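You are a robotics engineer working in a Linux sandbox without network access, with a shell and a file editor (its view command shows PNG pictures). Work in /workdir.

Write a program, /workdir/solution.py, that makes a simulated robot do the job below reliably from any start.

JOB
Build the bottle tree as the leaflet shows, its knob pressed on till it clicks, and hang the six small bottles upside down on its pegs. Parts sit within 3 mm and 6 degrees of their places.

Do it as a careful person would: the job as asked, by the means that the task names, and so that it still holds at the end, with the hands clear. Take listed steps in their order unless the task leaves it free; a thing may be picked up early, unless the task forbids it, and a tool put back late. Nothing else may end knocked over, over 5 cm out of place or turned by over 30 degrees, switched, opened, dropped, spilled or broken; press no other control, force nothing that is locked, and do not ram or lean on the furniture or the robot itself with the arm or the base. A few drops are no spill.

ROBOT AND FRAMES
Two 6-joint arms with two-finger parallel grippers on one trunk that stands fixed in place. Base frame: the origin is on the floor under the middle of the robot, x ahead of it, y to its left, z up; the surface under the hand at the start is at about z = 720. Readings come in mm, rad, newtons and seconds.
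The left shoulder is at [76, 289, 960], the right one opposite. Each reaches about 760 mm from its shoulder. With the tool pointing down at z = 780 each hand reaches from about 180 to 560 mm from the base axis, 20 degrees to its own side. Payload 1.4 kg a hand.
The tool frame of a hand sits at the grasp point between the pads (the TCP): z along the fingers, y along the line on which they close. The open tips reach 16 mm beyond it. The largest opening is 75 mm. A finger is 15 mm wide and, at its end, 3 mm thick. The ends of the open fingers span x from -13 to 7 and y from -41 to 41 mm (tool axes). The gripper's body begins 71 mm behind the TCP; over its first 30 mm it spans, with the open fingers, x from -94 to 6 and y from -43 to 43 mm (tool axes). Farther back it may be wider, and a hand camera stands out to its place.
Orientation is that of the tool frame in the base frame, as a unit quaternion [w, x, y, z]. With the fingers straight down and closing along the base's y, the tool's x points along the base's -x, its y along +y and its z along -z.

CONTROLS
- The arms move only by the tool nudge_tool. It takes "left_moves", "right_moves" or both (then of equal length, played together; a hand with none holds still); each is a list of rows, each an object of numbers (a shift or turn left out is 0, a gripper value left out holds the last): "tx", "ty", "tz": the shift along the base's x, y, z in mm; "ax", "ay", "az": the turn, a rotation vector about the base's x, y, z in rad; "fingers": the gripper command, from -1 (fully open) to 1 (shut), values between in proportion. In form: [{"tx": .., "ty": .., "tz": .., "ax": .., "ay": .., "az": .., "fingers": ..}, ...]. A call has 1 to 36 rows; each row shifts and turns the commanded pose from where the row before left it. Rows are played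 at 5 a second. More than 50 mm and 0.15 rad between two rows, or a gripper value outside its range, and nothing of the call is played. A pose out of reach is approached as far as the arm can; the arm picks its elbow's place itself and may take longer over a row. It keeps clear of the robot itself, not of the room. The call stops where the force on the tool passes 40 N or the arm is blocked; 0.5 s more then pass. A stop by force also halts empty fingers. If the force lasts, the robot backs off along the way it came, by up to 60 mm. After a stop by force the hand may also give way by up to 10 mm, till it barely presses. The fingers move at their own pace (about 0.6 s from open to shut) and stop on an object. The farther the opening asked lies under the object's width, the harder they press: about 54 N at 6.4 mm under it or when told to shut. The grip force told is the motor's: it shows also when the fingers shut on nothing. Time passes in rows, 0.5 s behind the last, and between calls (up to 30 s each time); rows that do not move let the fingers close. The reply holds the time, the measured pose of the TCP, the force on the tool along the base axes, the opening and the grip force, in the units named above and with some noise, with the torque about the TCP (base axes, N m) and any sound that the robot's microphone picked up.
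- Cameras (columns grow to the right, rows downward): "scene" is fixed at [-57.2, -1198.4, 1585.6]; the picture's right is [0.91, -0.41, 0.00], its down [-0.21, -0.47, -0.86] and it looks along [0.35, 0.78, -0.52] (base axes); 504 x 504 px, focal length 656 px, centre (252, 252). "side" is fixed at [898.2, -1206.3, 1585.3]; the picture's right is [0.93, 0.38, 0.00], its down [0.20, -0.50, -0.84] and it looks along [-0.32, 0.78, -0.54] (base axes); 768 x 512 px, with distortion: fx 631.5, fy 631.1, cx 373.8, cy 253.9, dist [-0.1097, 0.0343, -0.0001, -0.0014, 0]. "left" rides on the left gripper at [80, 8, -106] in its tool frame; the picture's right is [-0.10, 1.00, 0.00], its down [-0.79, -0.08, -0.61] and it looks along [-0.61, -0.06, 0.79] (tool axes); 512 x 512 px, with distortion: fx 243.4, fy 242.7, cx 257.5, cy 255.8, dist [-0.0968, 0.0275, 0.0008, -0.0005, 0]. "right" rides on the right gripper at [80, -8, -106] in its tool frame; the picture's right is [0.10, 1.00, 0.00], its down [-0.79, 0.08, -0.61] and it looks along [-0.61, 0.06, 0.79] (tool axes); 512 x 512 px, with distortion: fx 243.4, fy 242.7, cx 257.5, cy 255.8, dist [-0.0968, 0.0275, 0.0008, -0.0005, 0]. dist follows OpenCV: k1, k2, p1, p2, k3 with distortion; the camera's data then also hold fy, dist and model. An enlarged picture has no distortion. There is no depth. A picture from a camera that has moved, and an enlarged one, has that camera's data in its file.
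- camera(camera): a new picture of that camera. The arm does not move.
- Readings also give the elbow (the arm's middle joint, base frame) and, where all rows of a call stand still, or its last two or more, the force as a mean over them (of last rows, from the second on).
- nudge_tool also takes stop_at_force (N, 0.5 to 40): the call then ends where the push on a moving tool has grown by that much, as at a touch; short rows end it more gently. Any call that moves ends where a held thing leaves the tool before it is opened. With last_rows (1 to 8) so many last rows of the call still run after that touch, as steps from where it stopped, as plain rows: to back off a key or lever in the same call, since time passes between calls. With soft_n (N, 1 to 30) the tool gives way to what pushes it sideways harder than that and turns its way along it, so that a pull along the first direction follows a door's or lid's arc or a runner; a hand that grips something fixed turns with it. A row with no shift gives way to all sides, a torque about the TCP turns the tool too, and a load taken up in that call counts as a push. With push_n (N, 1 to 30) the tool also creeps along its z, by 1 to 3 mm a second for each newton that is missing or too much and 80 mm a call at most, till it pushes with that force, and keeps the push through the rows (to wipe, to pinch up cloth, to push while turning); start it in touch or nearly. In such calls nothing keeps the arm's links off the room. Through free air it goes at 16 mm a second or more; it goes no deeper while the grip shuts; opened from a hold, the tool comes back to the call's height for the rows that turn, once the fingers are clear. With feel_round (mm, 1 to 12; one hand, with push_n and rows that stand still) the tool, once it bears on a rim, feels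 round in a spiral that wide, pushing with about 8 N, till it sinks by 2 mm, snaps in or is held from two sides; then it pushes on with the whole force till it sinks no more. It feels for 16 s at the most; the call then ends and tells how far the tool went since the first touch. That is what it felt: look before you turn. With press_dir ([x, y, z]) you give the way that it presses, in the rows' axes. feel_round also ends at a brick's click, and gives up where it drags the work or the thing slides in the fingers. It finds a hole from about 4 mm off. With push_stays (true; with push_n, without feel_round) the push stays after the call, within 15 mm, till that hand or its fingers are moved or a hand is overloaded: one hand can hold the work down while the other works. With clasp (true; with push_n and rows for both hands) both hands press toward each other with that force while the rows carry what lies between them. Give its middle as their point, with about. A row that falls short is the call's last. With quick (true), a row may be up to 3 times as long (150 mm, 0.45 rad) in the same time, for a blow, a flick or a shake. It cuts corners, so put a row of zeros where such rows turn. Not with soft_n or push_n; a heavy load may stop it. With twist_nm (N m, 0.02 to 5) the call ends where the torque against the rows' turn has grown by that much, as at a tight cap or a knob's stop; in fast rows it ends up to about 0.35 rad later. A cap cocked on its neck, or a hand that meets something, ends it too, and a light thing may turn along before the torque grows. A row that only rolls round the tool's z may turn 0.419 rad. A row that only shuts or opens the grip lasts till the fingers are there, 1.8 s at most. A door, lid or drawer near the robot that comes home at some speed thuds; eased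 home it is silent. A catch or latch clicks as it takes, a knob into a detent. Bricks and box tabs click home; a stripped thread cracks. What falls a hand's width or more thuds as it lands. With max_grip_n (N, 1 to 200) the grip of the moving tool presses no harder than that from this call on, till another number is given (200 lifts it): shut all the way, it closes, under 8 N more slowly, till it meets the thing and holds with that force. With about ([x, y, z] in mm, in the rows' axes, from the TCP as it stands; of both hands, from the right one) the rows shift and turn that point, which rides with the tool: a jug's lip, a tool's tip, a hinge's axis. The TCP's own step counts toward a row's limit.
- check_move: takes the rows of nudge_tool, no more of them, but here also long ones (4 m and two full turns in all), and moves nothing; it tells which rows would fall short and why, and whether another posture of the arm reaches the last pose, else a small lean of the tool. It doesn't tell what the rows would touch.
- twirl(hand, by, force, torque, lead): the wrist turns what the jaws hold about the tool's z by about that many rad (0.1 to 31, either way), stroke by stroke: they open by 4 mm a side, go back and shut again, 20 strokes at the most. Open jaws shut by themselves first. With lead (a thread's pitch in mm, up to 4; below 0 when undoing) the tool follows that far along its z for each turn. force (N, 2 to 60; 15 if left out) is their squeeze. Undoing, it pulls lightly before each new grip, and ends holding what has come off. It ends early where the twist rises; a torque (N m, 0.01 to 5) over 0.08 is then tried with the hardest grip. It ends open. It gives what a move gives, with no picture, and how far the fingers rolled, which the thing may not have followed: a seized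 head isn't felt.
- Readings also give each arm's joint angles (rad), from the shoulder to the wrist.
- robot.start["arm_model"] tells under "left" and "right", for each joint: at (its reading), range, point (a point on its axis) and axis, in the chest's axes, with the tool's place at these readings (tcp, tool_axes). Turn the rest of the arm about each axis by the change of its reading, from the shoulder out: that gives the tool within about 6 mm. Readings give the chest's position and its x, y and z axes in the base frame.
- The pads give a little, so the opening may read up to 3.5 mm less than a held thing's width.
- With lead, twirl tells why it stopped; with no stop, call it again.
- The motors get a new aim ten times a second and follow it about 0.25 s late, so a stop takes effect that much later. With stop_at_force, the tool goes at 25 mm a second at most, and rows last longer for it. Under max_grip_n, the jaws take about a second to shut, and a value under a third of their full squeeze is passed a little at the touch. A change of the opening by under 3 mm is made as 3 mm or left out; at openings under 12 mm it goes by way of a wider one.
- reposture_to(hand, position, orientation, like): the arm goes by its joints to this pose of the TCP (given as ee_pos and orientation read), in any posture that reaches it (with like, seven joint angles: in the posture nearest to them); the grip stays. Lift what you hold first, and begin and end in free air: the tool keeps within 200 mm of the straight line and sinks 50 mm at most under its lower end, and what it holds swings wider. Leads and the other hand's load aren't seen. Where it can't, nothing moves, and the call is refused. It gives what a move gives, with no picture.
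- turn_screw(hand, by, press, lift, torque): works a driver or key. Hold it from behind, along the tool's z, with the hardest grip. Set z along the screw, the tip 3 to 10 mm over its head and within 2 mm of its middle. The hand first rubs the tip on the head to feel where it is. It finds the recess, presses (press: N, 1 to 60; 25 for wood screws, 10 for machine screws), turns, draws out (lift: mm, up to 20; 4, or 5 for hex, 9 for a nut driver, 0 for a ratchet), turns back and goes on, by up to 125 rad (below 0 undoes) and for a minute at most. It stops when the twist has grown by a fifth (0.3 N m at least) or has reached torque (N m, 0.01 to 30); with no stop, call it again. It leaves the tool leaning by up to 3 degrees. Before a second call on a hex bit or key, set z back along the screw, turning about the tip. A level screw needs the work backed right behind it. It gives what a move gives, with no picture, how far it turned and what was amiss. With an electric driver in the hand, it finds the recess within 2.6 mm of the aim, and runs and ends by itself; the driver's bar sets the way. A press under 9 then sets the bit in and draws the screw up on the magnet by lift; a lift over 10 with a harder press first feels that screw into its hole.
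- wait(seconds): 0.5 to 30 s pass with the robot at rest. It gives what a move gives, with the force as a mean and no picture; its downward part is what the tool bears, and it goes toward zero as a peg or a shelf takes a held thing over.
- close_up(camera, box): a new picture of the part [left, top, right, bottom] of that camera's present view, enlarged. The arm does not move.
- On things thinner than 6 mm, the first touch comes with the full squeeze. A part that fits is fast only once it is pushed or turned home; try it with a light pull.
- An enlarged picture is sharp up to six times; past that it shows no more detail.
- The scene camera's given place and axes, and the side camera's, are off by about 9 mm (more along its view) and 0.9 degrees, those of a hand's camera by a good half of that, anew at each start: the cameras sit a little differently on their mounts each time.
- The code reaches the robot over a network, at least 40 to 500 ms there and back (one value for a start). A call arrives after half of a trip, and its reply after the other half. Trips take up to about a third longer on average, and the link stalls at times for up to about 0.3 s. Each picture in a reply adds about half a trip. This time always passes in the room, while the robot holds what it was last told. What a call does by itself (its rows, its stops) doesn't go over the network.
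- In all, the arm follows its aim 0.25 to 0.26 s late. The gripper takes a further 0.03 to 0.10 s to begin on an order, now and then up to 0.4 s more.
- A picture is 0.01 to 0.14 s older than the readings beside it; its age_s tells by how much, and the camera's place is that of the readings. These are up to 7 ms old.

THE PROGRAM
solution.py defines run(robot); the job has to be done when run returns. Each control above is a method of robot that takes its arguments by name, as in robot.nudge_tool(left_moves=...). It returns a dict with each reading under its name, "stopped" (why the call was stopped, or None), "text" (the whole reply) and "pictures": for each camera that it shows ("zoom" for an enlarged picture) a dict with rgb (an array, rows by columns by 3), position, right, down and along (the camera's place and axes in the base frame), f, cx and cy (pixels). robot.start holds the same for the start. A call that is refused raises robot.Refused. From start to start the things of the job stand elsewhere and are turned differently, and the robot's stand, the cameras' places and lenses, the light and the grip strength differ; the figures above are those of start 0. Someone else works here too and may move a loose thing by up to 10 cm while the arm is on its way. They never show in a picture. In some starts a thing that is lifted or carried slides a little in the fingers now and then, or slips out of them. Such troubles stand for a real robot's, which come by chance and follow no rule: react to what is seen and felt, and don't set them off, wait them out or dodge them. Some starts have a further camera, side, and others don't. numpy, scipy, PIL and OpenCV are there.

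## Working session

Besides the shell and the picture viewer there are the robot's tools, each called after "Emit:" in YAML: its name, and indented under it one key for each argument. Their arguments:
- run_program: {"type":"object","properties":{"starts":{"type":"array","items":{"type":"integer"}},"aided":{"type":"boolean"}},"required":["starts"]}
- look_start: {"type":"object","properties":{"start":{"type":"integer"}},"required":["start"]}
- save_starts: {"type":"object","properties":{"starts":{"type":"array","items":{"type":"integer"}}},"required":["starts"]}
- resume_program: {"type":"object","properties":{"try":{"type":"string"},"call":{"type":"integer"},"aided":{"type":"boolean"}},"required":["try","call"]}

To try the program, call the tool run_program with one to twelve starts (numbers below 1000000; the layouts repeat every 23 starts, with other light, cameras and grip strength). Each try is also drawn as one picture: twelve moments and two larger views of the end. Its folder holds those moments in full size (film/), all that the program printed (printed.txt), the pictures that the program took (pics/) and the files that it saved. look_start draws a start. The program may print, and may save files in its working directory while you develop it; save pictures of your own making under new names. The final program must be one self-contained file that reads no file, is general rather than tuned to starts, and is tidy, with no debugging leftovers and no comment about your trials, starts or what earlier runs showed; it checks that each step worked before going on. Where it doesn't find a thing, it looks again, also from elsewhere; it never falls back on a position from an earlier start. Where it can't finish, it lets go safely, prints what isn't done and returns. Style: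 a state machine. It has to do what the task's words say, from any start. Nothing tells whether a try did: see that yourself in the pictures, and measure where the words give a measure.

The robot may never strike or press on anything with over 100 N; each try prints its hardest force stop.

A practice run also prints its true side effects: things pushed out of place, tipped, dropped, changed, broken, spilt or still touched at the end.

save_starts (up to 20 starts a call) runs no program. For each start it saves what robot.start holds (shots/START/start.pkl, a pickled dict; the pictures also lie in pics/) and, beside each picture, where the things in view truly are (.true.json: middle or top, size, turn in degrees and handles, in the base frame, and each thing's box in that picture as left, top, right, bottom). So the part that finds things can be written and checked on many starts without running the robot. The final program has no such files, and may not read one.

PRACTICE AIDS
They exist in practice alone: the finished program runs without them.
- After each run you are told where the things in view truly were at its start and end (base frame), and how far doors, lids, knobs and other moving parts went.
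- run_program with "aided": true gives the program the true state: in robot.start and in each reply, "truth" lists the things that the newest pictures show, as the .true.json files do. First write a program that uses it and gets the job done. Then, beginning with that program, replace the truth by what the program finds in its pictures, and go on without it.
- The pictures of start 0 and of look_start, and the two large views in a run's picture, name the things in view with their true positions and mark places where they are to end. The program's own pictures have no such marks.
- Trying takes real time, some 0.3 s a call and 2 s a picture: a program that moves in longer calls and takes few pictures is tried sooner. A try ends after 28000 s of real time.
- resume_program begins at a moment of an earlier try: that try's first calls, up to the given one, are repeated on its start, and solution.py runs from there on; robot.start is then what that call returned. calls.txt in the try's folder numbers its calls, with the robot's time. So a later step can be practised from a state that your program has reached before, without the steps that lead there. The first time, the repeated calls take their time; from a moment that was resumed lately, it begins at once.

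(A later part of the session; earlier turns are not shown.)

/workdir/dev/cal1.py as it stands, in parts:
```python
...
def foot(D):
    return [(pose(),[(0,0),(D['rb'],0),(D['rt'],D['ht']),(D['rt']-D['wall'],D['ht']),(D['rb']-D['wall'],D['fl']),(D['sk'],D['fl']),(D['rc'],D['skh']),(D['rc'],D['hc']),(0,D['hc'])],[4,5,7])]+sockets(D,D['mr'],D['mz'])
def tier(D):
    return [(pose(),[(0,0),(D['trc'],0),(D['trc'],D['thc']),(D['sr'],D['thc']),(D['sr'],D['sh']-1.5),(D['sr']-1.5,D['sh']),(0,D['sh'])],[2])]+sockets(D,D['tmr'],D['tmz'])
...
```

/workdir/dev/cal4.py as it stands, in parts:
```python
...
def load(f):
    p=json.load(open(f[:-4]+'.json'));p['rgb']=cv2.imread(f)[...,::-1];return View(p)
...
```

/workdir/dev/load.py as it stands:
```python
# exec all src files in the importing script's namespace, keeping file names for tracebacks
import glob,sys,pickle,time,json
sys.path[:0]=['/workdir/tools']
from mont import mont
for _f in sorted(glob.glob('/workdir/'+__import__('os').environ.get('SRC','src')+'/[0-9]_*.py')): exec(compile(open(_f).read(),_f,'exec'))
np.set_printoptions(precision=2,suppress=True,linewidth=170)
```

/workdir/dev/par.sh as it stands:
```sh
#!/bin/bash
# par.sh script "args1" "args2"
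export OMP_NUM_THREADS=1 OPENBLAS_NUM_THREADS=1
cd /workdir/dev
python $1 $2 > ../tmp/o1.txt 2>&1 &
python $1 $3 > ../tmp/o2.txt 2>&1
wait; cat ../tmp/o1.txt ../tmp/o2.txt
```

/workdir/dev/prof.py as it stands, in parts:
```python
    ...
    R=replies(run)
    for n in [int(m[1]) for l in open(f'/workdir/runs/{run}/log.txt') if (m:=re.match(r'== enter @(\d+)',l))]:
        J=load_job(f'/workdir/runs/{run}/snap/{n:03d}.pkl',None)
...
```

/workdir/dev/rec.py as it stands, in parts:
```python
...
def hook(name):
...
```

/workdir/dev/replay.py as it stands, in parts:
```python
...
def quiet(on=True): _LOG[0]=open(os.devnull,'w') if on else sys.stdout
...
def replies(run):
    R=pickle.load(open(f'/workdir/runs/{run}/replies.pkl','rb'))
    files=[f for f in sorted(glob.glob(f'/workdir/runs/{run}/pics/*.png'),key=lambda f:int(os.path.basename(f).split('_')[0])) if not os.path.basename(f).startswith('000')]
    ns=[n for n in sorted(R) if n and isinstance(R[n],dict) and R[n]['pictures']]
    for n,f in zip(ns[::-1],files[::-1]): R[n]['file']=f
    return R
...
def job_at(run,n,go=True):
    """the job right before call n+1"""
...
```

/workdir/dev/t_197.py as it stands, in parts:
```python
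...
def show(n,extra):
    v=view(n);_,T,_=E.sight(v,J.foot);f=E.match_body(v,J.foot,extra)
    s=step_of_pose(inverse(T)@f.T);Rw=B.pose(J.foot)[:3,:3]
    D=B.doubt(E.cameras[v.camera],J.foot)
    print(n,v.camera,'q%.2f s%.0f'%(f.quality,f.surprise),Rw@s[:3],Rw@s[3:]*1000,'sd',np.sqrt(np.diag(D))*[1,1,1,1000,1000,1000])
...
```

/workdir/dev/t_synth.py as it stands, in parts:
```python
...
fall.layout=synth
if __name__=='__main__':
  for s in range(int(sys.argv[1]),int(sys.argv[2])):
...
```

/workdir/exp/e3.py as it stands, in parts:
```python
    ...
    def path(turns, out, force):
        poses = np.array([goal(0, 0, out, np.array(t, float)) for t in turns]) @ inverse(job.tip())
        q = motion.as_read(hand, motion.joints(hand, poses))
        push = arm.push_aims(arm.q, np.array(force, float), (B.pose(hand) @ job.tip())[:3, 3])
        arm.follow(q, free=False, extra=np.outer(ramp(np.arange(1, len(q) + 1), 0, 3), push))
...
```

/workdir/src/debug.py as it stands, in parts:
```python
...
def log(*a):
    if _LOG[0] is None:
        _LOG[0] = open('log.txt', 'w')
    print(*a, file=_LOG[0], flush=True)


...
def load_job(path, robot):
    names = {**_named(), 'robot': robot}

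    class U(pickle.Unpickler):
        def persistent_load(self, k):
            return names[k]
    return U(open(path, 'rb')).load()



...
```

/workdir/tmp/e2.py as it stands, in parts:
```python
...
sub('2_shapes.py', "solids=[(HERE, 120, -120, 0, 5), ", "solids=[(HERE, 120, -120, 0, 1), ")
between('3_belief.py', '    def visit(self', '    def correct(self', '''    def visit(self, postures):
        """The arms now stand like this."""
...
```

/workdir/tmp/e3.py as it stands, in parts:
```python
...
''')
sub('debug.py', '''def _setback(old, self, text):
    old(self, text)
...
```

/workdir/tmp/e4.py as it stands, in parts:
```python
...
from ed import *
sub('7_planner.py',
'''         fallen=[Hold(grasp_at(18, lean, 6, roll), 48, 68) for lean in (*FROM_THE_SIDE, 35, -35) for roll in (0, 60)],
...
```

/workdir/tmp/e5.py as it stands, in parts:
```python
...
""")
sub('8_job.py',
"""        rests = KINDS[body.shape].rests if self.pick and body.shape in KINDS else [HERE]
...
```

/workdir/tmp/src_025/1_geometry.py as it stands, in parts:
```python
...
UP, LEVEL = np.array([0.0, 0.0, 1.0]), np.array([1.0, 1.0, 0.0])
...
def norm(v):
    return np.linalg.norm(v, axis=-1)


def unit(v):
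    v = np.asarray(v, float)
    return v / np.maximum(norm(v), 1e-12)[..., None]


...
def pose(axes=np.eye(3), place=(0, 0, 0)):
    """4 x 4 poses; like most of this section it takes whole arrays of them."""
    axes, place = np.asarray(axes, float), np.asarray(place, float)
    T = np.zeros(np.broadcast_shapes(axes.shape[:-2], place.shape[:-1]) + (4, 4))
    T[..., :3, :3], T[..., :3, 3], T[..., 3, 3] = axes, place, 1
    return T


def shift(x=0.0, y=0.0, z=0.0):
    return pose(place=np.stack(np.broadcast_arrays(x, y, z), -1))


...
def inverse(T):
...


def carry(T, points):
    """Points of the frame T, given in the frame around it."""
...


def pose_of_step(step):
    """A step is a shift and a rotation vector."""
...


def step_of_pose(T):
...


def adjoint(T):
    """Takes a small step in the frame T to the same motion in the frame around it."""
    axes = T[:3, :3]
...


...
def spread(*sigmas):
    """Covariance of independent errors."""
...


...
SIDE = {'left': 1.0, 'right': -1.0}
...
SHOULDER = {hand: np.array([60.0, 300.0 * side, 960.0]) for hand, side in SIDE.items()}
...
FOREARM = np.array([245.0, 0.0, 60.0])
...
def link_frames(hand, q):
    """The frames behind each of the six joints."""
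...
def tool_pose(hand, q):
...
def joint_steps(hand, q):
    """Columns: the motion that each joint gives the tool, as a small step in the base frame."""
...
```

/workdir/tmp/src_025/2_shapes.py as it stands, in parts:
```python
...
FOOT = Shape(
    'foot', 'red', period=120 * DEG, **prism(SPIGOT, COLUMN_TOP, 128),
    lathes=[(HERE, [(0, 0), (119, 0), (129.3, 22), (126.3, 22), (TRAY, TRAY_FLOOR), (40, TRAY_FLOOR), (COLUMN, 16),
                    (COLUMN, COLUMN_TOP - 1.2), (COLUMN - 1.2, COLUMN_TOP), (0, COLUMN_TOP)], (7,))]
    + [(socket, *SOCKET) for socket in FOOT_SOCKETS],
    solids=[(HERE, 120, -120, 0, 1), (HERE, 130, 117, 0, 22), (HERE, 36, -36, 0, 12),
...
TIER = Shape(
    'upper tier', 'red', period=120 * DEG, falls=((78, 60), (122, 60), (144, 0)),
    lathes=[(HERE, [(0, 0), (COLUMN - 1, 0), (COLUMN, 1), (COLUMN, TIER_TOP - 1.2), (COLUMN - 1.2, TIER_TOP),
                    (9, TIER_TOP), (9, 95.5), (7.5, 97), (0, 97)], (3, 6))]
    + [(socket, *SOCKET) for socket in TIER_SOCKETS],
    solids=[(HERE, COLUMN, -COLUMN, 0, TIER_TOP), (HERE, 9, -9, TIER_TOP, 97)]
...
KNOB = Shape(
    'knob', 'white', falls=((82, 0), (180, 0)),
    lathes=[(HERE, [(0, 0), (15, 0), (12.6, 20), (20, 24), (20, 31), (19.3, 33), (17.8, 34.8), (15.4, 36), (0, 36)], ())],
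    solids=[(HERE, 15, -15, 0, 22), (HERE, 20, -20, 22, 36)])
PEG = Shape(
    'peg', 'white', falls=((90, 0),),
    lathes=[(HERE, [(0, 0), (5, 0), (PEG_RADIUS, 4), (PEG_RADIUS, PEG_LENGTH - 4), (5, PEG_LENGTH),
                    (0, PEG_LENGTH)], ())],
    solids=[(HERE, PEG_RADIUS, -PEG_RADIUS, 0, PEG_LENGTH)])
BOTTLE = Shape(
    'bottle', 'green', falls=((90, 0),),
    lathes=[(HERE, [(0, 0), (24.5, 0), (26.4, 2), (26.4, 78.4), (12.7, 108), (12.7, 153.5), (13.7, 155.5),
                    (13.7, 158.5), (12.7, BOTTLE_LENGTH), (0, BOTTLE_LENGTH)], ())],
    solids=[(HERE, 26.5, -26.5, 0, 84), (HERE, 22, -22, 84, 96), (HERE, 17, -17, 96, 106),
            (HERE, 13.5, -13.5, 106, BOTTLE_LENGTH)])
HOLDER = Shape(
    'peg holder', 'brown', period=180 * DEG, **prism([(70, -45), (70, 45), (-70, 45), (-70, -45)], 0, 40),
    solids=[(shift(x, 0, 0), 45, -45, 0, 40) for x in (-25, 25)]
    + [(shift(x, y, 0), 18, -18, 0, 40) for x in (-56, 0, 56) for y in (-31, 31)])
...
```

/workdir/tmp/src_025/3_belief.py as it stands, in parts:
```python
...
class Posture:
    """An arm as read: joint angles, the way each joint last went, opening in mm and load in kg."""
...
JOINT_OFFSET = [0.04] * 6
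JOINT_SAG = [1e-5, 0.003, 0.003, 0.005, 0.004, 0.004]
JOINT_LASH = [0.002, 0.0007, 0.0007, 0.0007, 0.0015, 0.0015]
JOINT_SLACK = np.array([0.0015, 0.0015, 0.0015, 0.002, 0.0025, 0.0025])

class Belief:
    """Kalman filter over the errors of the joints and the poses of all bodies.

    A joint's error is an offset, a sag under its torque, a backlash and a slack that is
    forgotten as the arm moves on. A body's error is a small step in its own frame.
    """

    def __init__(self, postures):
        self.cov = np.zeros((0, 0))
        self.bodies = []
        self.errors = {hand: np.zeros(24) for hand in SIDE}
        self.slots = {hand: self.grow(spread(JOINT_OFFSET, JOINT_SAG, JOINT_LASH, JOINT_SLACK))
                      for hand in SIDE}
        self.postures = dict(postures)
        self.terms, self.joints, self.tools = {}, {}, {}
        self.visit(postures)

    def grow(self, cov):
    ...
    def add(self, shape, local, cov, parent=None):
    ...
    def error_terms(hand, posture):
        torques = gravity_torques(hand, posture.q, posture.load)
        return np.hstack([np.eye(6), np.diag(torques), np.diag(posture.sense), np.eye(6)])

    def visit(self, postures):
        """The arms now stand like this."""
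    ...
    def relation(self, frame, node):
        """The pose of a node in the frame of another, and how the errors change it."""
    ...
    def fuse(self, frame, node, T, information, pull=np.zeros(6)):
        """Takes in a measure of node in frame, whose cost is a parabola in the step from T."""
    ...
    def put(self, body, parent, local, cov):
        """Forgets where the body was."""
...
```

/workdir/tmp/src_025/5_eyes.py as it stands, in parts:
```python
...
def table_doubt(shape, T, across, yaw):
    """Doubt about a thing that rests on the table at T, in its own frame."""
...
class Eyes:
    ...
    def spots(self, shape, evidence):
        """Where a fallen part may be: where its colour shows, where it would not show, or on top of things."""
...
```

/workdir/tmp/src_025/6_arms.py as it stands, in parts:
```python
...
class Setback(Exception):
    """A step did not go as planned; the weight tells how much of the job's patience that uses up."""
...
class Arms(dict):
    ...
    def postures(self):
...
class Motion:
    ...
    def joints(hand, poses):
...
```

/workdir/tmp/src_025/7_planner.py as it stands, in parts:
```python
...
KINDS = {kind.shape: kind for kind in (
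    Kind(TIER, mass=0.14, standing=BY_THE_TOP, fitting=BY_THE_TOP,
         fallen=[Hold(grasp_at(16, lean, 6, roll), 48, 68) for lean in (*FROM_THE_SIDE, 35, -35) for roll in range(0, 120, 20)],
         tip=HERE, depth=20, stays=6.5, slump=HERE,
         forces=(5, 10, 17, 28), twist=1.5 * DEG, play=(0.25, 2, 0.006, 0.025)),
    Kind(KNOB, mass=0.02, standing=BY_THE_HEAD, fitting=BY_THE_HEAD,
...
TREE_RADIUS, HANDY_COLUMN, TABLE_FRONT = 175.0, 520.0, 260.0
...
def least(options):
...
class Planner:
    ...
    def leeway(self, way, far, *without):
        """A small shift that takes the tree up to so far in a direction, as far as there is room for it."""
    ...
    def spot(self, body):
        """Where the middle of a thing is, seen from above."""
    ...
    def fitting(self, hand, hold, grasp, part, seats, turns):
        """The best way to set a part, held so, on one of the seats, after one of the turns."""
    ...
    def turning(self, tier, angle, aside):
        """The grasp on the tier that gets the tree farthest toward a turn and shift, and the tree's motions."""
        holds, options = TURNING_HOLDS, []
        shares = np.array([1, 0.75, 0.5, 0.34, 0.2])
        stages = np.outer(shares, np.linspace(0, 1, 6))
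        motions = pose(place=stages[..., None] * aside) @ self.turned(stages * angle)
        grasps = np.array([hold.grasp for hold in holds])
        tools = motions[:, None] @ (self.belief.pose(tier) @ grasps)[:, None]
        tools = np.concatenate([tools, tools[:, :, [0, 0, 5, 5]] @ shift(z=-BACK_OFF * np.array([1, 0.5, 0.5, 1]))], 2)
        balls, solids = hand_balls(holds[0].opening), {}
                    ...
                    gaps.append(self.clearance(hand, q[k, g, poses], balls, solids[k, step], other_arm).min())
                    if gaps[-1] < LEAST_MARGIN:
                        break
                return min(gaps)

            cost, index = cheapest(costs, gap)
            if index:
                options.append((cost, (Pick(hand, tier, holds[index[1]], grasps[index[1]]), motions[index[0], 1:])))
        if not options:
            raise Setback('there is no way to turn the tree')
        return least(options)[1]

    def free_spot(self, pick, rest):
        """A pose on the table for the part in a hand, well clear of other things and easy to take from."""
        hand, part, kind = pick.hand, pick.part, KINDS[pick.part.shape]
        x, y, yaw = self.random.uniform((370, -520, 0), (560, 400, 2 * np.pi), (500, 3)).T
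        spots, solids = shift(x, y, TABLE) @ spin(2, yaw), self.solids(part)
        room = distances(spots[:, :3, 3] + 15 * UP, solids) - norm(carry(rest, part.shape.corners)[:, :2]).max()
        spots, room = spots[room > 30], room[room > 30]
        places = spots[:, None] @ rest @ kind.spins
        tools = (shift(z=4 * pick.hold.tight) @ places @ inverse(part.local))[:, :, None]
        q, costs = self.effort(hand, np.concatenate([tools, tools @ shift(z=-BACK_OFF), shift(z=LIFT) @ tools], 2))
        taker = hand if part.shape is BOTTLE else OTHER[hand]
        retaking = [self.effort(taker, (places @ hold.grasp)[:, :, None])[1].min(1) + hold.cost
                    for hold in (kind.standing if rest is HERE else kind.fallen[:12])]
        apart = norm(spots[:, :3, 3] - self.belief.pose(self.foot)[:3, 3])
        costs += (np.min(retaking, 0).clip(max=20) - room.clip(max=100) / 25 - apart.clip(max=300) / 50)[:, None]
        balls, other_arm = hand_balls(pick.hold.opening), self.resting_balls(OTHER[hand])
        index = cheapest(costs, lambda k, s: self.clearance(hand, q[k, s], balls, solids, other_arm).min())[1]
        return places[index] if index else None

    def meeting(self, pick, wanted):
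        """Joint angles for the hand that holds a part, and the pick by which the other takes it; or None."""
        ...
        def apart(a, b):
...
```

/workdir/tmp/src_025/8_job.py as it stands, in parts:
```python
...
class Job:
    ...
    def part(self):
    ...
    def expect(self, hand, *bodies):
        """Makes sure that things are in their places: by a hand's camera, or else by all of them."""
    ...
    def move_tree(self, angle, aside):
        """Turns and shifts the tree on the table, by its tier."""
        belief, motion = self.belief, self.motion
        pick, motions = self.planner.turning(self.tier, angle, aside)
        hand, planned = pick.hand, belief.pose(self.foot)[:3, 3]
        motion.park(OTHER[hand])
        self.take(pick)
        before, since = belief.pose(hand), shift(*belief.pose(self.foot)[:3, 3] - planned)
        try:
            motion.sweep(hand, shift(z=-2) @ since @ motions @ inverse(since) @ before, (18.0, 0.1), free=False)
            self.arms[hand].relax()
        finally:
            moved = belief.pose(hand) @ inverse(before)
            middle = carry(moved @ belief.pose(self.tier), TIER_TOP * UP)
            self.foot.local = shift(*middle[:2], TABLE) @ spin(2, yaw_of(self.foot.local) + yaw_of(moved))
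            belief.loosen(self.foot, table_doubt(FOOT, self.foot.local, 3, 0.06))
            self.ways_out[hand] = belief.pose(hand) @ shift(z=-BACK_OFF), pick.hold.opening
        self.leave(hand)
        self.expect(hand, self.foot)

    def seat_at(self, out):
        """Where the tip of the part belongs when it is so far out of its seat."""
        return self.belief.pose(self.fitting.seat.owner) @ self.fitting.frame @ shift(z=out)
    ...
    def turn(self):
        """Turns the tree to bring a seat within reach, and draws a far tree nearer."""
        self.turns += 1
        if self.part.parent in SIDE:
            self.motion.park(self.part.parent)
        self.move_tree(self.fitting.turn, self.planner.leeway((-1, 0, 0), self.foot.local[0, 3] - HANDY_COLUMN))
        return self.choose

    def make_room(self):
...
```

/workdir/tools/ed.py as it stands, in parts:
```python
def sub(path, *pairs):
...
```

```bash
cd /workdir && export OMP_NUM_THREADS=1 OPENBLAS_NUM_THREADS=1 && python - <<'E'
import sys; sys.path.insert(0,'tools')
from ed import *
sub('7_planner.py', """        if not options:
            raise Setback('there is no way to turn the tree')
        return least(options)[1]
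""", """        return least(options)[1]
""", '''"""The grasp on the tier that gets the tree farthest toward a turn and shift, and the tree's motions."""''',
'''"""The grasp on the tier that gets the tree farthest toward a turn and shift, and its motions; or None."""''',
"""        apart = norm(spots[:, :3, 3] - self.belief.pose(self.foot)[:3, 3])
        costs += (np.min(retaking, 0).clip(max=20) - room.clip(max=100) / 25 - apart.clip(max=300) / 50)[:, None]
""", """        apart, carried = (norm(spots[:, :3, 3] * LEVEL - self.spot(body)) for body in (self.foot, part))
        costs += (np.min(retaking, 0).clip(max=20) - room.clip(max=100) / 25 - apart.clip(max=300) / 50
                  + carried / 200)[:, None]
""")
sub('8_job.py', '''        """Turns and shifts the tree on the table, by its tier."""
        belief, motion = self.belief, self.motion
        pick, motions = self.planner.turning(self.tier, angle, aside)
''', '''        """Turns and shifts the tree on the table, by its tier; tells whether a free hand could."""
        belief, motion = self.belief, self.motion
        if not (plan := self.planner.turning(self.tier, angle, aside)):
            return False
        pick, motions = plan
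''', """        self.expect(hand, self.foot)

""", """        self.expect(hand, self.foot)
        return True

""", """        self.move_tree(self.fitting.turn, self.planner.leeway((-1, 0, 0), self.foot.local[0, 3] - HANDY_COLUMN))
        return self.choose
""", """        if self.move_tree(self.fitting.turn, self.planner.leeway((-1, 0, 0), self.foot.local[0, 3] - HANDY_COLUMN)):
            return self.choose
        if self.part.parent in SIDE:
            return self.put_down
        raise Setback('there is no way to turn the tree')
""")
E
cd dev; cat > filt.py <<'E'
# open-loop replay of recorded belief operations with a variant of the filter
import load
from load import *
import os
def play(run,V=Belief,upto=10**6,hook=None):
    ops=pickle.load(open(f'/workdir/runs/{run}/ops.pkl','rb'));(ps,bodies,cams),ops=ops[0],ops[1:]
    P=lambda p:{h:Posture(*x) for h,x in p.items()}
    B=V(P(ps));SH={s.name:s for s in (FOOT,HOLDER,TIER,BOTTLE,KNOB,PEG)}
    for name,local,cov,parent in bodies: B.add(SH.get(name),local,cov,parent)
    B.cams=dict(zip(cams,B.bodies));B.given={c:(b.local,B.cov[b.slot,b.slot].copy()) for c,b in B.cams.items()}
    g=lambda x:B.bodies[x] if isinstance(x,int) else x
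    out=[];seen={h:B.postures[h].q for h in SIDE};lastn=None
    for op in ops:
        k=op[0]
        if k=='visit': B.visit(P(op[1]))
        elif k=='set':
            b=g(op[1]);b.local=b.local@op[2]
        elif k=='put':
            b,par,T,cov=g(op[1]),g(op[2]),op[3],op[4]
            if par is None: cov=cov+table_doubt(b.shape,T,8,0.02)
            B.put(b,par,T,cov)
        elif k=='fuse':
            f,nd,T,info,pull,n,st=g(op[1]),g(op[2]),*op[3:]
            if n>upto: break
            if hook: info,pull=hook(B,f,nd,T,info,pull,n,st) or (info,pull)
            if isinstance(f,Body) and f.shape is None and isinstance(nd,Body):
                now,eff=B.relation(f,nd);C=eff@B.cov@eff.T
                r=op[5]-op[4]@step_of_pose(inverse(T)@now);M=np.eye(6)+op[4]@C;force=np.linalg.solve(M,r);step=C@force
                s0=step_of_pose(inverse(T)@now);nll=0.5*s0@op[4]@s0-op[5]@s0-0.5*r@step+0.5*np.linalg.slogdet(M)[1]
                cam=cams[op[1]];moved=0
                if cam in SIDE: moved=np.abs(B.postures[cam].q-seen[cam]).max();seen[cam]=B.postures[cam].q
                d=now[:3,:3]@(carry(pose_of_step(step),nd.shape.middle)-nd.shape.middle)
                out.append((n,st,cam,nd.shape.name,moved,force@step,nll,norm(d),norm(now[:3,3]),nd.parent in SIDE))
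            B.fuse(f,nd,T,info,pull)
        else: getattr(B,k)(*[g(x) for x in op[1:]])
    return B,out
def report(B,out):
    o=[x for x in out if x[0]>15];first=[x for x in o if x[4]>0.3];k=np.array([1,1,1,1e3,1e3,1e3])
    d=np.array([x[7] for x in first]);s=np.array([x[5] for x in o])
    c=[c for c in B.cams if c not in SIDE][0];w=step_of_pose(B.cams[c].local@inverse(B.given[c][0]))
    return np.array([sum(x[6] for x in o),np.mean(s),np.mean([x[5] for x in first]),np.median(d),np.percentile(d,90),w[5]*1000,B.errors['left'][0]*1000,B.errors['right'][0]*1000])
RUNS=['025_start%d'%s for s in (220,243,211,214,216,218,219)]
if __name__=='__main__':
    for run in RUNS:
        t=time.time();B,out=play(run);print(run,len(out),report(B,out),'%.0fs'%(time.time()-t),flush=True)
E
python filt.py
```

```text
025_start220 1369 [4236.61    2.08    4.78    2.39    5.53   44.44   56.43   33.31] 3s
025_start243 1515 [4799.25    2.16    5.69    2.99    6.3    42.03   57.66   35.49] 4s
025_start211 1112 [3076.09    1.76    4.61    1.99    4.22    3.89    3.83   16.73] 3s
025_start214 1292 [3374.81    1.46    3.18    1.66    3.61    5.84   -3.41    1.68] 3s
025_start216 1125 [2776.54    1.38    3.47    1.29    4.57  -24.87  -18.02  -17.51] 3s
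025_start218 1480 [3576.31    1.29    2.3     1.57    3.28   23.69   17.97   40.75] 4s
025_start219 1194 [3047.67    1.46    3.23    1.69    4.28    4.92   11.     27.71] 3s
```

```bash
cd /workdir/dev && export OMP_NUM_THREADS=1 OPENBLAS_NUM_THREADS=1 && cat > filt2.py <<'E'
from filt import *
SHAPES=[FOOT,HOLDER,TIER,BOTTLE,KNOB,PEG]
def variant(base=[0]*6,links=[0]*5,shape=0,cam=0,gain=[0]*6,twist=[0]*4):
  class V(Belief):
    def __init__(s,p):
        s.x={h:np.zeros(21) for h in SIDE};s.beta=np.zeros(10);s.xs=None
        super().__init__(p);s.xs={h:s.grow(spread(base,links,gain,twist)) for h in SIDE};s.bs=s.grow(spread([shape]*6,[cam]*4))
    def extra(s,h):
        q=s.joints[h];F=link_frames(h,q);M=np.zeros((6,21));M[:,:6]=adjoint(shift(*SHOULDER[h]))
        for i,v in enumerate((F[0][:3,0],F[0][:3,1],F[1][:3,2],F[2][:3,:3]@unit(FOREARM),F[3][:3,0])): M[:3,6+i]=v
        M[:,11:17]=joint_steps(h,q)*q
        for i,(f,a) in enumerate(((0,0),(3,0),(4,1),(0,1))): M[:,17+i]=adjoint(F[f])[:,3+a]
        return M
    def correct(s,c):
        super().correct(c)
        if s.xs:
            s.beta+=c[s.bs];s.M={h:s.extra(h) for h in SIDE}
            for h in SIDE: s.x[h]+=c[s.xs[h]];s.tools[h]=pose_of_step(s.M[h]@s.x[h])@s.tools[h]
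    def motion(s,n):
        m=super().motion(n)
        if isinstance(n,str): m[:,s.xs[n]]=s.M[n]
        return m
    def relation(s,f,n):
        T,e=super().relation(f,n)
        if isinstance(f,Body) and f.shape is None and isinstance(n,Body):
            i=[SHAPES.index(n.shape),6+sorted(s.cams).index(list(s.cams)[s.bodies.index(f)])];m=carry(T,n.shape.middle)
            T=shift(*m*s.beta[i].sum())@T
            for j in i: e[:3,s.bs.start+j]=T[:3,:3].T@m
        return T,e
  return V
def trial(name,show,runs=RUNS,**k):
    V=variant(**k);R=[]
    for run in runs:
        B,out=play(run,V);R.append(report(B,out))
        if show: print('  ',run[9:],R[-1][5:].round(),show(B),flush=True)
    R=np.array(R);print(name,R[:,:5].mean(0),np.sqrt((R[:,5]**2).mean()).round(),flush=True)
f=lambda v:'['+' '.join('%.1f'%x for x in v)+']'
k=np.array([1,1,1,1e3,1e3,1e3])
if __name__=='__main__':
  if sys.argv[1]=='a':
    trial('none',None)
    trial('base',lambda B:' '.join(f(B.x[h][:6]*k) for h in SIDE),base=[4,4,4,.008,.008,0])
    trial('links',lambda B:' '.join(f(B.x[h][6:11]) for h in SIDE),links=[3]*5)
  else:
    trial('beta',lambda B:f(B.beta*1000),shape=.01,cam=.01)
    trial('gain',lambda B:' '.join(f(B.x[h][11:17]*1000) for h in SIDE),gain=[.01]*6)
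    trial('twist',lambda B:' '.join(f(B.x[h][17:]*1000) for h in SIDE),twist=[.008]*3+[0])
E
./par.sh filt2.py a b
```

```text
none [3555.32    1.65    3.89    1.94    4.54] 27.0
   220 [17. 22.  9.] [5.1 3.4 0.3 3.3 -18.9 0.0] [-14.3 -2.3 1.1 -0.9 -4.5 0.0]
   243 [16. 24. 12.] [10.0 3.1 0.7 3.2 -20.7 0.0] [-8.5 -2.2 1.7 0.9 -8.0 0.0]
   211 [-10.  -7.  -0.] [1.3 -1.9 -1.1 -0.8 -14.3 0.0] [-7.7 1.2 1.0 -1.4 -21.3 0.0]
   214 [ -7. -14. -14.] [2.7 -0.5 -3.1 1.5 -10.3 0.0] [-5.5 1.7 -1.7 1.2 -20.4 0.0]
   216 [-7. -0. -0.] [-5.4 3.4 1.4 1.2 -14.2 0.0] [6.5 4.0 -1.0 -0.3 -13.7 0.0]
   218 [-3. -8. 12.] [0.3 -5.1 0.2 -4.3 -12.8 0.0] [-17.7 -3.9 2.0 -0.6 -12.9 0.0]
   219 [-11.  -5.   9.] [6.8 0.9 -2.3 -0.8 -6.5 0.0] [-4.7 2.4 -0.3 0.7 -17.5 0.0]
base [3297.23    1.39    2.57    1.53    3.57] 11.0
   220 [45. 55. 36.] [3.7 1.8 -1.3 -0.5 -4.0] [1.3 -1.3 1.4 0.1 -0.4]
   243 [43. 56. 39.] [1.8 2.1 -0.8 0.2 -4.2] [2.5 -1.2 0.8 -0.9 -1.5]
   211 [ 4.  9. 11.] [2.5 -2.1 0.8 -0.1 -0.7] [3.1 2.4 1.2 -1.3 -1.5]
   214 [ 6.  0. -1.] [1.1 -1.3 -0.2 0.3 -0.8] [2.0 1.0 -0.0 -0.3 -0.3]
   216 [-23. -15. -19.] [-0.1 -0.5 -0.4 0.5 -1.7] [3.2 1.5 -0.1 -0.2 -1.8]
   218 [22. 19. 38.] [2.8 -1.1 0.7 -0.6 -1.8] [0.9 0.2 0.0 -0.7 -2.1]
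   219 [ 5. 12. 25.] [1.1 -0.2 -0.0 -0.2 -0.2] [-0.1 1.0 0.8 0.2 -0.3]
links [3515.54    1.61    3.66    1.92    4.59] 27.0
   220 [45. 55. 36.] [0.3 1.1 1.8 5.6 2.3 5.8 4.3 3.9 5.4 3.3]
   243 [42. 56. 37.] [-0.7 1.1 1.8 5.2 2.2 3.4 3.7 3.0 3.9 2.5]
   211 [ 4.  5. 16.] [-2.4 -1.8 -0.3 1.3 -2.4 -0.7 -1.2 -1.8 -2.5 -0.8]
   214 [ 6. -3.  1.] [-2.1 -2.4 -0.6 2.0 -1.9 -0.8 -1.5 -1.9 -0.8 -1.6]
   216 [-25. -18. -17.] [-1.6 -0.1 -0.2 3.5 -0.8 -3.2 -0.4 -1.3 -0.2 -0.6]
   218 [24. 18. 41.] [-2.1 -0.3 0.7 2.6 -0.4 -1.8 -0.4 -0.3 0.5 -1.0]
   219 [ 5. 11. 28.] [-1.5 -0.5 -0.2 2.3 -0.9 -0.4 -0.3 -0.3 -0.3 -0.3]
beta [3512.23    1.64    3.7     1.9     4.62] 27.0
   220 [44. 57. 31.] [7.0 -11.7 -2.7 -3.2 5.5 -0.8] [11.9 11.0 0.0 3.1 -0.9 0.8]
   243 [41. 58. 32.] [5.0 -4.5 -2.1 -5.2 6.1 -0.8] [8.8 13.2 -2.2 -2.3 2.8 0.8]
   211 [ 5.  5. 18.] [1.5 -22.3 1.7 -2.4 0.8 -2.8] [-0.9 -13.2 2.2 -6.9 -1.0 0.4]
   214 [ 6. -4.  1.] [-0.9 -6.8 1.8 -1.1 -4.0 -1.0] [-0.2 2.7 0.7 -5.4 1.9 1.5]
   216 [-24. -17. -17.] [3.1 -15.4 -0.3 -3.8 0.1 -0.6] [1.4 -5.9 0.2 -6.3 4.9 -1.1]
   218 [22. 17. 39.] [0.9 -12.7 3.6 -3.2 0.4 -0.5] [1.7 1.7 -1.5 -5.5 2.4 -1.5]
   219 [ 5. 10. 26.] [-1.0 -2.5 2.0 -3.0 -2.8 -0.2] [1.1 2.7 1.7 -3.2 5.3 0.8]
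gain [3524.21    1.61    3.67    1.99    4.84] 26.0
   220 [44. 57. 33.] [4.0 1.6 -5.5 0.0] [2.5 -2.5 3.2 0.0]
   243 [42. 58. 35.] [4.8 0.9 -4.2 0.0] [2.3 -2.0 1.8 0.0]
   211 [ 5.  6. 15.] [5.7 -3.8 -0.9 0.0] [-9.7 0.6 0.2 0.0]
   214 [ 7. -2.  2.] [5.9 -4.4 0.1 0.0] [-3.3 2.5 0.9 0.0]
   216 [-24. -17. -17.] [3.2 -1.8 -0.5 0.0] [-3.0 3.4 -3.1 0.0]
   218 [24. 19. 40.] [3.0 -1.7 -6.2 0.0] [-4.6 0.9 -0.3 0.0]
   219 [ 5. 12. 27.] [1.8 -4.6 -1.8 0.0] [-5.2 4.6 -1.3 0.0]
twist [3543.44    1.64    3.86    2.02    4.61] 27.0
```

```bash
cd /workdir/dev && export OMP_NUM_THREADS=1 OPENBLAS_NUM_THREADS=1 && cat > filt3.py <<'E'
from filt2 import *
sh=lambda B:' '.join(f(B.x[h][:6]*k) for h in SIDE)+' '+' '.join(f(B.errors[h][[1,2,7,8]]*1000) for h in SIDE)
if sys.argv[1]=='a':
    trial('xy',sh,base=[8,8,0,0,0,0])
    trial('pitch',sh,base=[0,0,0,0,.03,0])
    trial('z',None,base=[0,0,5,0,0,0])
else:
    trial('xy pitch',sh,base=[8,8,0,0,.03,0])
    trial('all',None,base=[8,8,4,.01,.03,0])
    trial('all+',None,base=[8,8,4,.01,.03,0],links=[2]*5,shape=.003,cam=.003,gain=[.006]*6)
E
./par.sh filt3.py a b; python - <<'E'
import pickle
for s in (220,216,218):
    R=pickle.load(open(f'/workdir/runs/025_start{s}/replies.pkl','rb'))
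    print([ (k,R[0][k]) for k in R[0] if 'chest' in k]); 
print(R[0]['arm_model']['left'])
E
```

```text
   220 [14. 21.  6.] [3.5 3.7 0.0 0.0 0.0 0.0] [-16.2 -0.4 0.0 0.0 0.0 0.0] [0.5 -14.0 0.8 3.3] [-31.7 14.4 1.9 -0.7]
   243 [15. 26. 11.] [8.8 2.3 0.0 0.0 0.0 0.0] [-8.9 -1.6 0.0 0.0 0.0 0.0] [-3.0 -21.7 1.0 4.4] [-32.8 14.5 2.1 -0.7]
   211 [-10.  -7.  -1.] [-1.2 -2.2 0.0 0.0 0.0 0.0] [-10.5 2.4 0.0 0.0 0.0 0.0] [-6.6 -3.0 0.8 1.2] [-7.8 2.1 1.1 -0.1]
   214 [ -7. -14. -13.] [0.7 -0.6 0.0 0.0 0.0 0.0] [-7.1 2.1 0.0 0.0 0.0 0.0] [-0.7 -7.9 0.6 1.9] [-7.3 5.6 0.8 0.4]
   216 [-6.  2.  0.] [-5.7 4.1 0.0 0.0 0.0 0.0] [7.4 6.2 0.0 0.0 0.0 0.0] [-11.8 9.1 1.0 -0.1] [-6.2 -19.6 0.7 4.0]
   218 [-4. -8. 12.] [-3.8 -7.3 0.0 0.0 0.0 0.0] [-21.8 -5.5 0.0 0.0 0.0 0.0] [-10.9 1.3 0.8 1.0] [-11.9 5.0 0.9 -0.8]
   219 [-11.  -4.  10.] [6.6 2.2 0.0 0.0 0.0 0.0] [-4.3 3.7 0.0 0.0 0.0 0.0] [-1.3 -2.0 0.7 0.0] [1.0 -9.3 0.8 -0.7]
xy [3475.49    1.58    3.67    1.87    4.31] 10.0
   220 [47. 57. 34.] [0.0 0.0 0.0 0.0 -17.2 0.0] [0.0 0.0 0.0 0.0 -4.7 0.0] [12.2 -3.1 0.4 2.9] [-30.4 15.1 1.9 0.3]
   243 [43. 58. 36.] [0.0 0.0 0.0 0.0 -19.1 0.0] [0.0 0.0 0.0 0.0 -6.9 0.0] [14.2 -16.1 0.5 4.4] [-29.4 19.5 2.0 -0.3]
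   211 [ 3.  4. 15.] [0.0 0.0 0.0 0.0 -16.2 0.0] [0.0 0.0 0.0 0.0 -22.9 0.0] [3.9 5.6 0.7 0.1] [4.7 8.6 1.0 -0.1]
   214 [ 6. -3.  1.] [0.0 0.0 0.0 0.0 -10.1 0.0] [0.0 0.0 0.0 0.0 -19.1 0.0] [5.8 -1.7 0.5 1.3] [5.1 6.9 0.6 0.9]
   216 [-24. -18. -18.] [0.0 0.0 0.0 0.0 -16.0 0.0] [0.0 0.0 0.0 0.0 -14.9 0.0] [-3.1 16.4 1.1 -0.6] [2.0 -15.9 0.7 4.3]
   218 [24. 18. 41.] [0.0 0.0 0.0 0.0 -12.1 0.0] [0.0 0.0 0.0 0.0 -14.9 0.0] [-0.6 3.6 0.7 0.7] [-2.7 5.0 0.8 0.3]
   219 [ 5. 11. 27.] [0.0 0.0 0.0 0.0 -5.4 0.0] [0.0 0.0 0.0 0.0 -16.1 0.0] [4.0 -2.3 0.6 0.1] [12.3 -3.9 0.7 -0.6]
pitch [3390.08    1.48    2.91    1.7     3.79] 28.0
z [3529.02    1.62    3.71    1.93    4.5 ] 27.0
   220 [14. 19.  6.] [4.6 4.9 0.0 0.0 -20.8 0.0] [-16.5 -0.5 0.0 0.0 -5.5 0.0] [12.3 4.3 0.6 1.4] [-29.1 15.8 1.9 -0.4]
   243 [13. 21.  9.] [10.6 4.3 0.0 0.0 -23.2 0.0] [-9.6 -1.0 0.0 0.0 -8.8 0.0] [13.4 -0.5 0.7 2.1] [-27.5 14.9 2.0 -0.2]
   211 [-12. -10.  -2.] [-0.1 -0.8 0.0 0.0 -14.3 0.0] [-10.1 2.2 0.0 0.0 -21.9 0.0] [2.9 4.8 0.6 0.6] [5.2 7.5 0.9 0.2]
   214 [ -8. -15. -15.] [1.8 0.4 0.0 0.0 -9.1 0.0] [-6.8 2.2 0.0 0.0 -18.6 0.0] [4.2 -1.9 0.5 1.5] [5.8 6.5 0.6 1.0]
   216 [-7.  0. -0.] [-5.0 5.0 0.0 0.0 -15.1 0.0] [6.9 5.7 0.0 0.0 -14.6 0.0] [-2.7 14.4 1.0 -0.4] [0.1 -11.5 0.8 4.0]
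   218 [-4. -9. 12.] [-3.4 -6.7 0.0 0.0 -11.9 0.0] [-21.5 -5.6 0.0 0.0 -14.5 0.0] [-2.5 5.6 0.8 0.7] [-0.2 3.1 0.7 0.2]
   219 [-11.  -5.   8.] [7.1 2.5 0.0 0.0 -5.2 0.0] [-4.4 3.7 0.0 0.0 -16.3 0.0] [2.1 -0.3 0.6 0.1] [14.5 -7.1 0.6 -0.3]
xy pitch [3304.28    1.4     2.76    1.57    3.59] 11.0
all [3296.18    1.39    2.6     1.55    3.57] 11.0
all+ [3248.7     1.35    2.35    1.51    3.56] 11.0
[('chest position', [-0.1, -0.1, 960.0]), ('chest axes', [[1.0, 0.0, 0.0], [0.0, 1.0, 0.0], [0.0, 0.0, 1.0]])]
[('chest position', [-0.0, 0.0, 960.0]), ('chest axes', [[1.0, -0.0003, 0.0], [0.0003, 1.0, 0.0], [0.0, 0.0, 1.0]])]
[('chest position', [0.1, -0.1, 960.2]), ('chest axes', [[1.0, 0.0, 0.0], [0.0, 1.0, 0.0], [0.0, 0.0, 1.0]])]
{'at': [-0.39811, 0.13474, 0.0, 1.78861, 1.25367, 1.5872, -0.38083], 'range': [[-2.58309, 3.01942], [-1.53589, 2.05949], [0.0, 0.0], [0.03491, 3.05433], [-1.53589, 1.53589], [0.03491, 3.10669], [-2.05949, 2.05949]], 'point': [[60.0, 300.0, -40.9], [78.4, 307.7, 0.0], [78.4, 307.7, 0.0], [111.1, 321.5, 261.6], [342.2, 418.7, 233.3], [376.1, 433.0, 158.0], [338.4, 417.7, 124.1]], 'axis': [[0.0, 0.0, -1.0], [-0.3877, 0.9218, 0.0], [0.0, 0.0, 0.0], [-0.3877, 0.9218, 0.0], [-0.3877, 0.9218, 0.0], [0.9212, 0.3875, -0.0353], [0.0389, -0.0014, 0.9992]], 'slides': [False, False, False, False, False, False, False], 'tcp': [289.3, 417.1, -5.1], 'tool_axes': [[-0.9991, -0.0171, 0.0388], [-0.0171, 0.9999, 0.0021], [-0.0389, 0.0014, -0.9992]]}
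```

```bash
cd /workdir/dev && export OMP_NUM_THREADS=1 OPENBLAS_NUM_THREADS=1 && cat > filt4.py <<'E'
from filt2 import *
def generic(*terms):
  sig=np.hstack([t[1] for t in terms])
  class V(Belief):
    def __init__(s,p):
        s.x={h:np.zeros(len(sig)) for h in SIDE};s.xs=None
        super().__init__(p);s.xs={h:s.grow(spread(sig)) for h in SIDE}
    def visit(s,p):
        s.M={h:np.hstack([t[0](h,p[h].q,p[h]) for t in terms]) for h in SIDE};super().visit(p)
    def correct(s,c):
        super().correct(c)
        if s.xs:
            for h in SIDE: s.x[h]+=c[s.xs[h]];s.tools[h]=pose_of_step(s.M[h]@s.x[h])@s.tools[h]
    def motion(s,n):
        m=super().motion(n)
        if isinstance(n,str): m[:,s.xs[n]]=s.M[n]
        return m
  return V
def gen(name,*terms,show=True):
    V=generic(*terms);R=[];X=[]
    for run in RUNS:
        B,out=play(run,V);R.append(report(B,out));X.append([B.x[h] for h in SIDE])
    R=np.array(R);sig=np.hstack([t[1] for t in terms]);X=np.array(X)*np.where(sig<.5,1000,1)
    print(name,R[:,:5].mean(0),np.sqrt((R[:,5]**2).mean()).round(),flush=True)
    if show: print('    L',f(X[:,0].mean(0)),'R',f(X[:,1].mean(0)),'sd',f(X.std(0).mean(0)))
at=lambda h,q:adjoint(pose(place=tool_pose(h,q)[:3,3]))
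base=(lambda h,q,p:adjoint(shift(*SHOULDER[h]))[:,[0,1,4]],[8,8,.03])
xy=(lambda h,q,p:np.eye(6)[:,:2],[8,8])
tool=(lambda h,q,p:adjoint(tool_pose(h,q)),[4,4,4,.02,.02,.02])
wrot=(lambda h,q,p:at(h,q)[:,3:],[.03]*3)
cpl=lambda j:(lambda h,q,p:joint_steps(h,q)*q[j],[.015]*6)
field=lambda j:(lambda h,q,p:at(h,q)*(tool_pose(h,q)[j,3]-(450,0,900)[j])/300,[5,5,5,.02,.02,.02])
if __name__=='__main__':
  if sys.argv[1]=='a':
    for run in RUNS[:2]: print({h:(play(run)[0].errors[h][:6]*1000).round() for h in SIDE})
    gen('base',base);gen('tool',xy,tool);gen('wrot',xy,wrot)
    for j in range(3): gen('field%d'%j,xy,field(j))
  else:
    for j in range(6): gen('cpl%d'%j,xy,cpl(j))
E
./par.sh filt4.py a b
```

```text
{'left': array([ 56.,   2., -17.,  18., -49., -21.]), 'right': array([ 33., -33.,  14., -89.,  -7.,  38.])}
{'left': array([ 58.,  -0., -31.,  26., -46., -21.]), 'right': array([ 35., -33.,  18., -98., -10.,  46.])}
base [3304.28    1.4     2.76    1.57    3.59] 11.0
    L [2.2 1.4 -14.2] R [-8.9 1.0 -14.3] sd [6.8 3.6 5.5]
tool [3465.13    1.56    3.51    1.9     4.38] 10.0
    L [1.6 0.1 0.4 0.4 -2.7 -1.4 0.4 4.7] R [-8.5 1.2 0.9 -0.5 -3.0 0.2 2.3 -13.5] sd [7.0 3.7 0.5 0.7 0.8 1.9 3.4 13.2]
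wrot [3421.15    1.53    3.43    1.78    4.23] 10.0
    L [2.4 0.9 0.5 -8.9 1.6] R [-8.6 1.1 0.4 -7.5 -0.8] sd [6.7 3.7 1.7 3.0 1.9]
field0 [3443.76    1.55    3.72    1.89    4.63] 10.0
    L [0.8 0.0 -0.3 -1.2 0.3 -0.2 6.2 -0.7] R [-8.9 1.0 0.6 0.3 0.5 -3.1 3.0 0.8] sd [6.8 3.7 1.1 0.9 1.4 2.4 4.4 3.4]
field1 [3387.07    1.47    3.      1.7     4.03] 10.0
    L [1.4 0.8 0.4 -0.1 1.7 -6.3 -2.6 2.9] R [-8.5 1.1 -0.4 0.3 -1.3 -6.5 1.7 2.3] sd [6.7 3.7 0.6 0.4 0.9 2.6 2.0 0.9]
field2 [3454.57    1.56    3.67    1.93    4.39] 10.0
    L [1.5 0.5 -0.1 -0.1 -0.1 0.7 -10.4 2.1] R [-8.6 0.7 -0.6 0.9 0.4 6.9 -5.0 -3.6] sd [6.8 3.6 1.2 0.5 0.9 2.3 5.5 3.5]
cpl0 [3351.42    1.44    2.96    1.66    3.9 ] 10.0
    L [1.9 1.0 3.8 -5.0 -1.1 1.7 -8.6 -6.2] R [-8.7 1.0 4.8 2.5 2.1 -1.2 -9.3 -4.9] sd [6.7 3.7 2.7 4.3 3.3 3.8 3.3 4.0]
cpl1 [3450.04    1.55    3.53    1.87    4.59] 10.0
    L [1.3 0.6 -2.1 -11.1 -0.5 1.5 4.4 1.3] R [-8.8 1.0 1.4 1.5 -0.8 1.1 -6.3 -2.6] sd [6.7 3.7 1.3 9.0 3.3 3.7 2.7 2.2]
cpl2 [3463.38    1.56    3.6     1.89    4.76] 10.0
    L [1.2 0.2 2.1 -0.3 2.0 -0.8 -4.3 0.2] R [-9.0 0.9 -1.5 -4.8 2.3 -0.0 4.7 0.6] sd [6.8 3.7 1.2 3.3 2.4 2.7 3.1 1.5]
cpl3 [3449.85    1.55    3.74    1.9     4.97] 10.0
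    L [0.9 0.5 0.2 3.1 -5.6 -0.7 0.5 -2.3] R [-9.0 0.7 0.8 4.8 -3.7 -5.1 1.1 3.3] sd [6.7 3.7 1.1 2.2 2.7 2.0 1.7 1.3]
cpl4 [3474.37    1.57    3.64    1.95    4.47] 10.0
    L [1.1 0.3 -0.8 0.0 4.4 -2.3 0.3 2.9] R [-9.0 1.1 -2.1 1.7 -2.7 1.2 2.6 0.6] sd [6.7 3.6 2.0 1.5 3.0 3.3 2.1 3.3]
cpl5 [3492.67    1.58    3.73    2.02    4.96] 10.0
    L [1.3 0.3 -0.1 0.8 -1.7 2.0 2.7 -0.6] R [-9.1 1.0 1.5 0.2 -1.7 1.9 0.0 0.5] sd [6.7 3.8 0.8 1.3 2.0 2.3 1.4 1.2]
```

```bash
cd /workdir && export OMP_NUM_THREADS=1 OPENBLAS_NUM_THREADS=1 && python - <<'E'
import sys; sys.path.insert(0,'tools')
from ed import *
sub('3_belief.py', """JOINT_SLACK =""", """STAND_LEAN = [0.004, 0.015]
JOINT_SLACK =""", """    A joint's error is an offset, a sag under its torque, a backlash and a slack that is
    forgotten as the arm moves on. A body's error is a small step in its own frame.
""", """    A joint's error is an offset, a sag under its torque, a backlash, its share in a lean of the whole
    arm and a slack that is forgotten as the arm moves on. A body's error is a small step in its own frame.
""", """        self.errors = {hand: np.zeros(24) for hand in SIDE}
        self.slots = {hand: self.grow(spread(JOINT_OFFSET, JOINT_SAG, JOINT_LASH, JOINT_SLACK))
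                      for hand in SIDE}
""", """        doubt = spread(JOINT_OFFSET, JOINT_SAG, JOINT_LASH, STAND_LEAN, JOINT_SLACK)
        self.errors = {hand: np.zeros(len(doubt)) for hand in SIDE}
        self.slots = {hand: self.grow(doubt) for hand in SIDE}
""", """        return np.hstack([np.eye(6), np.diag(torques), np.diag(posture.sense), np.eye(6)])
""", """        leans = np.linalg.pinv(joint_steps(hand, posture.q), 1e-5) @ adjoint(shift(*SHOULDER[hand]))[:, 3:5]
        return np.hstack([np.eye(6), np.diag(torques), np.diag(posture.sense), leans, np.eye(6)])
""")
sub('debug.py', """    return U(open(path, 'rb')).load()
""", """    job = U(open(path, 'rb')).load()
    B = job.belief
    if len(B.errors['left']) == 24:
        for k, h in enumerate(SIDE):
            at = 26 * k + 18
            B.errors[h] = np.insert(B.errors[h], [18, 18], 0)
            B.cov = np.insert(np.insert(B.cov, [at, at], 0, 0), [at, at], 0, 1)
            B.slots[h] = slice(26 * k, 26 * k + 26)
        for b in B.bodies:
            b.slot = slice(b.slot.start + 4, b.slot.stop + 4)
        B.visit(B.postures)
    return job
""")
E
cd dev; cat > filt5.py <<'E'
from filt import *
def go(name,**k):
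    old={a:getattr(load,a) for a in k};load.__dict__.update(k)
    R=np.array([report(*play(run)) for run in RUNS]);print(name,R[:,:5].mean(0),flush=True);load.__dict__.update(old)
if sys.argv[1]=='a':
    for b in (1.4,.6,.3,.13,.03,0):
        q=np.array([.8,1.3,b-1.33,-.3,.5,.3]);print(b,(Belief.error_terms('right',Posture(q,q*0,0))[:,19]*-15).round(1))
    go('lean');go('slack1.5',JOINT_SLACK=JOINT_SLACK*1.5);go('slack.7',JOINT_SLACK=JOINT_SLACK*.7)
    go('off',JOINT_OFFSET=[.015,.015,.015,.045,.045,.045])
else:
    for j in range(6): go('slack%d'%j,JOINT_SLACK=JOINT_SLACK*(1+(np.arange(6)==j)))
E
./par.sh filt5.py a b
```

```text
1.4 [ -5.7 -11.3  -1.    7.4  -6.7 -11.6]
0.6 [ -0.6 -11.1  -1.3   7.7  -2.3 -12. ]
0.3 [  1.2 -10.9  -1.7   8.   -0.8 -12.3]
0.13 [  2.2 -11.   -1.5   8.    0.  -12.5]
0.03 [  2.8 -11.1  -1.4   8.    0.5 -12.6]
0 [  3.  -11.1  -1.3   8.    0.7 -12.7]
lean [3386.29    1.47    2.89    1.7     3.77]
slack1.5 [3429.36    1.35    2.19    1.94    4.18]
slack.7 [3429.59    1.62    3.76    1.54    3.41]
off [3386.3     1.47    2.95    1.69    3.73]
slack0 [3402.9     1.42    2.53    1.83    3.86]
slack1 [3404.14    1.42    2.59    1.7     3.87]
slack2 [3394.2     1.41    2.56    1.8     3.93]
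slack3 [3390.64    1.42    2.61    1.81    3.94]
slack4 [3423.45    1.43    2.56    1.82    3.93]
slack5 [3420.24    1.46    2.79    1.77    3.85]
```

```bash
cd /workdir/dev && export OMP_NUM_THREADS=1 OPENBLAS_NUM_THREADS=1 && cat > t_meet.py <<'E'
from replay import *
quiet()
k=KINDS[BOTTLE]
for run in sys.argv[1:]:
  for l in open(f'/workdir/runs/{run}/log.txt'):
    if l.startswith('== hand_over'):
        n=int(l.split('@')[1].split()[0]);J,_=job_at(run,n,go=False);P=J.planner;t=time.time()
        if J.pick.hold not in k.standing: continue
        print(run,n,J.pick.hand,k.standing.index(J.pick.hold),'want',k.fitting.index(J.fitting.hold),[''.join('x' if P.meeting(J.pick,h) else '.' for _ in range(3)) for h in k.fitting],'%.1fs'%(time.time()-t),flush=True)
E
./par.sh t_meet.py "025_start220 025_start243" "025_start216 025_start218"
```

```text
025_start220 419 right 0 want 0 ['xxx', 'xxx', 'xxx'] 2.9s
025_start220 476 right 0 want 1 ['xxx', 'xxx', 'xxx'] 3.3s
025_start220 532 right 0 want 1 ['xxx', 'xxx', 'xxx'] 2.4s
025_start220 582 right 2 want 0 ['xxx', 'xxx', 'xxx'] 2.6s
025_start220 636 right 0 want 1 ['xxx', 'xxx', 'xxx'] 4.3s
025_start220 718 left 1 want 1 ['xxx', 'x.x', '...'] 5.3s
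025_start220 760 left 0 want 1 ['xxx', 'xxx', 'xxx'] 4.8s
025_start243 484 right 0 want 0 ['xxx', 'xxx', 'xxx'] 2.2s
025_start243 541 right 0 want 2 ['xxx', 'xxx', 'xxx'] 2.6s
025_start243 613 right 2 want 1 ['xxx', 'xxx', 'xxx'] 2.0s
025_start243 662 right 0 want 0 ['xxx', 'xxx', 'xxx'] 3.4s
025_start243 708 left 0 want 1 ['x.x', 'xxx', 'xxx'] 6.1s
025_start243 785 left 1 want 1 ['xx.', 'x.x', '.xx'] 5.8s
025_start216 320 left 2 want 1 ['xxx', 'xxx', 'xxx'] 0.7s
025_start216 369 right 0 want 1 ['xxx', 'xxx', 'xxx'] 2.9s
025_start216 425 right 0 want 1 ['xxx', 'xxx', 'xxx'] 3.0s
025_start216 469 left 0 want 0 ['xxx', 'xxx', 'xxx'] 0.8s
025_start216 512 right 0 want 1 ['xxx', 'xxx', 'xx.'] 4.8s
025_start216 575 right 0 want 1 ['xxx', 'xx.', 'x..'] 5.2s
025_start218 379 right 2 want 0 ['xxx', 'xxx', 'xxx'] 0.6s
025_start218 446 left 0 want 1 ['xxx', 'xxx', 'xxx'] 0.6s
025_start218 501 right 0 want 1 ['xxx', 'xxx', 'xxx'] 1.2s
025_start218 543 right 0 want 0 ['xxx', 'xxx', 'xxx'] 2.4s
025_start218 599 right 0 want 1 ['xxx', 'xxx', 'xxx'] 4.2s
025_start218 681 right 0 want 1 ['xxx', 'xxx', '.xx'] 4.8s
```

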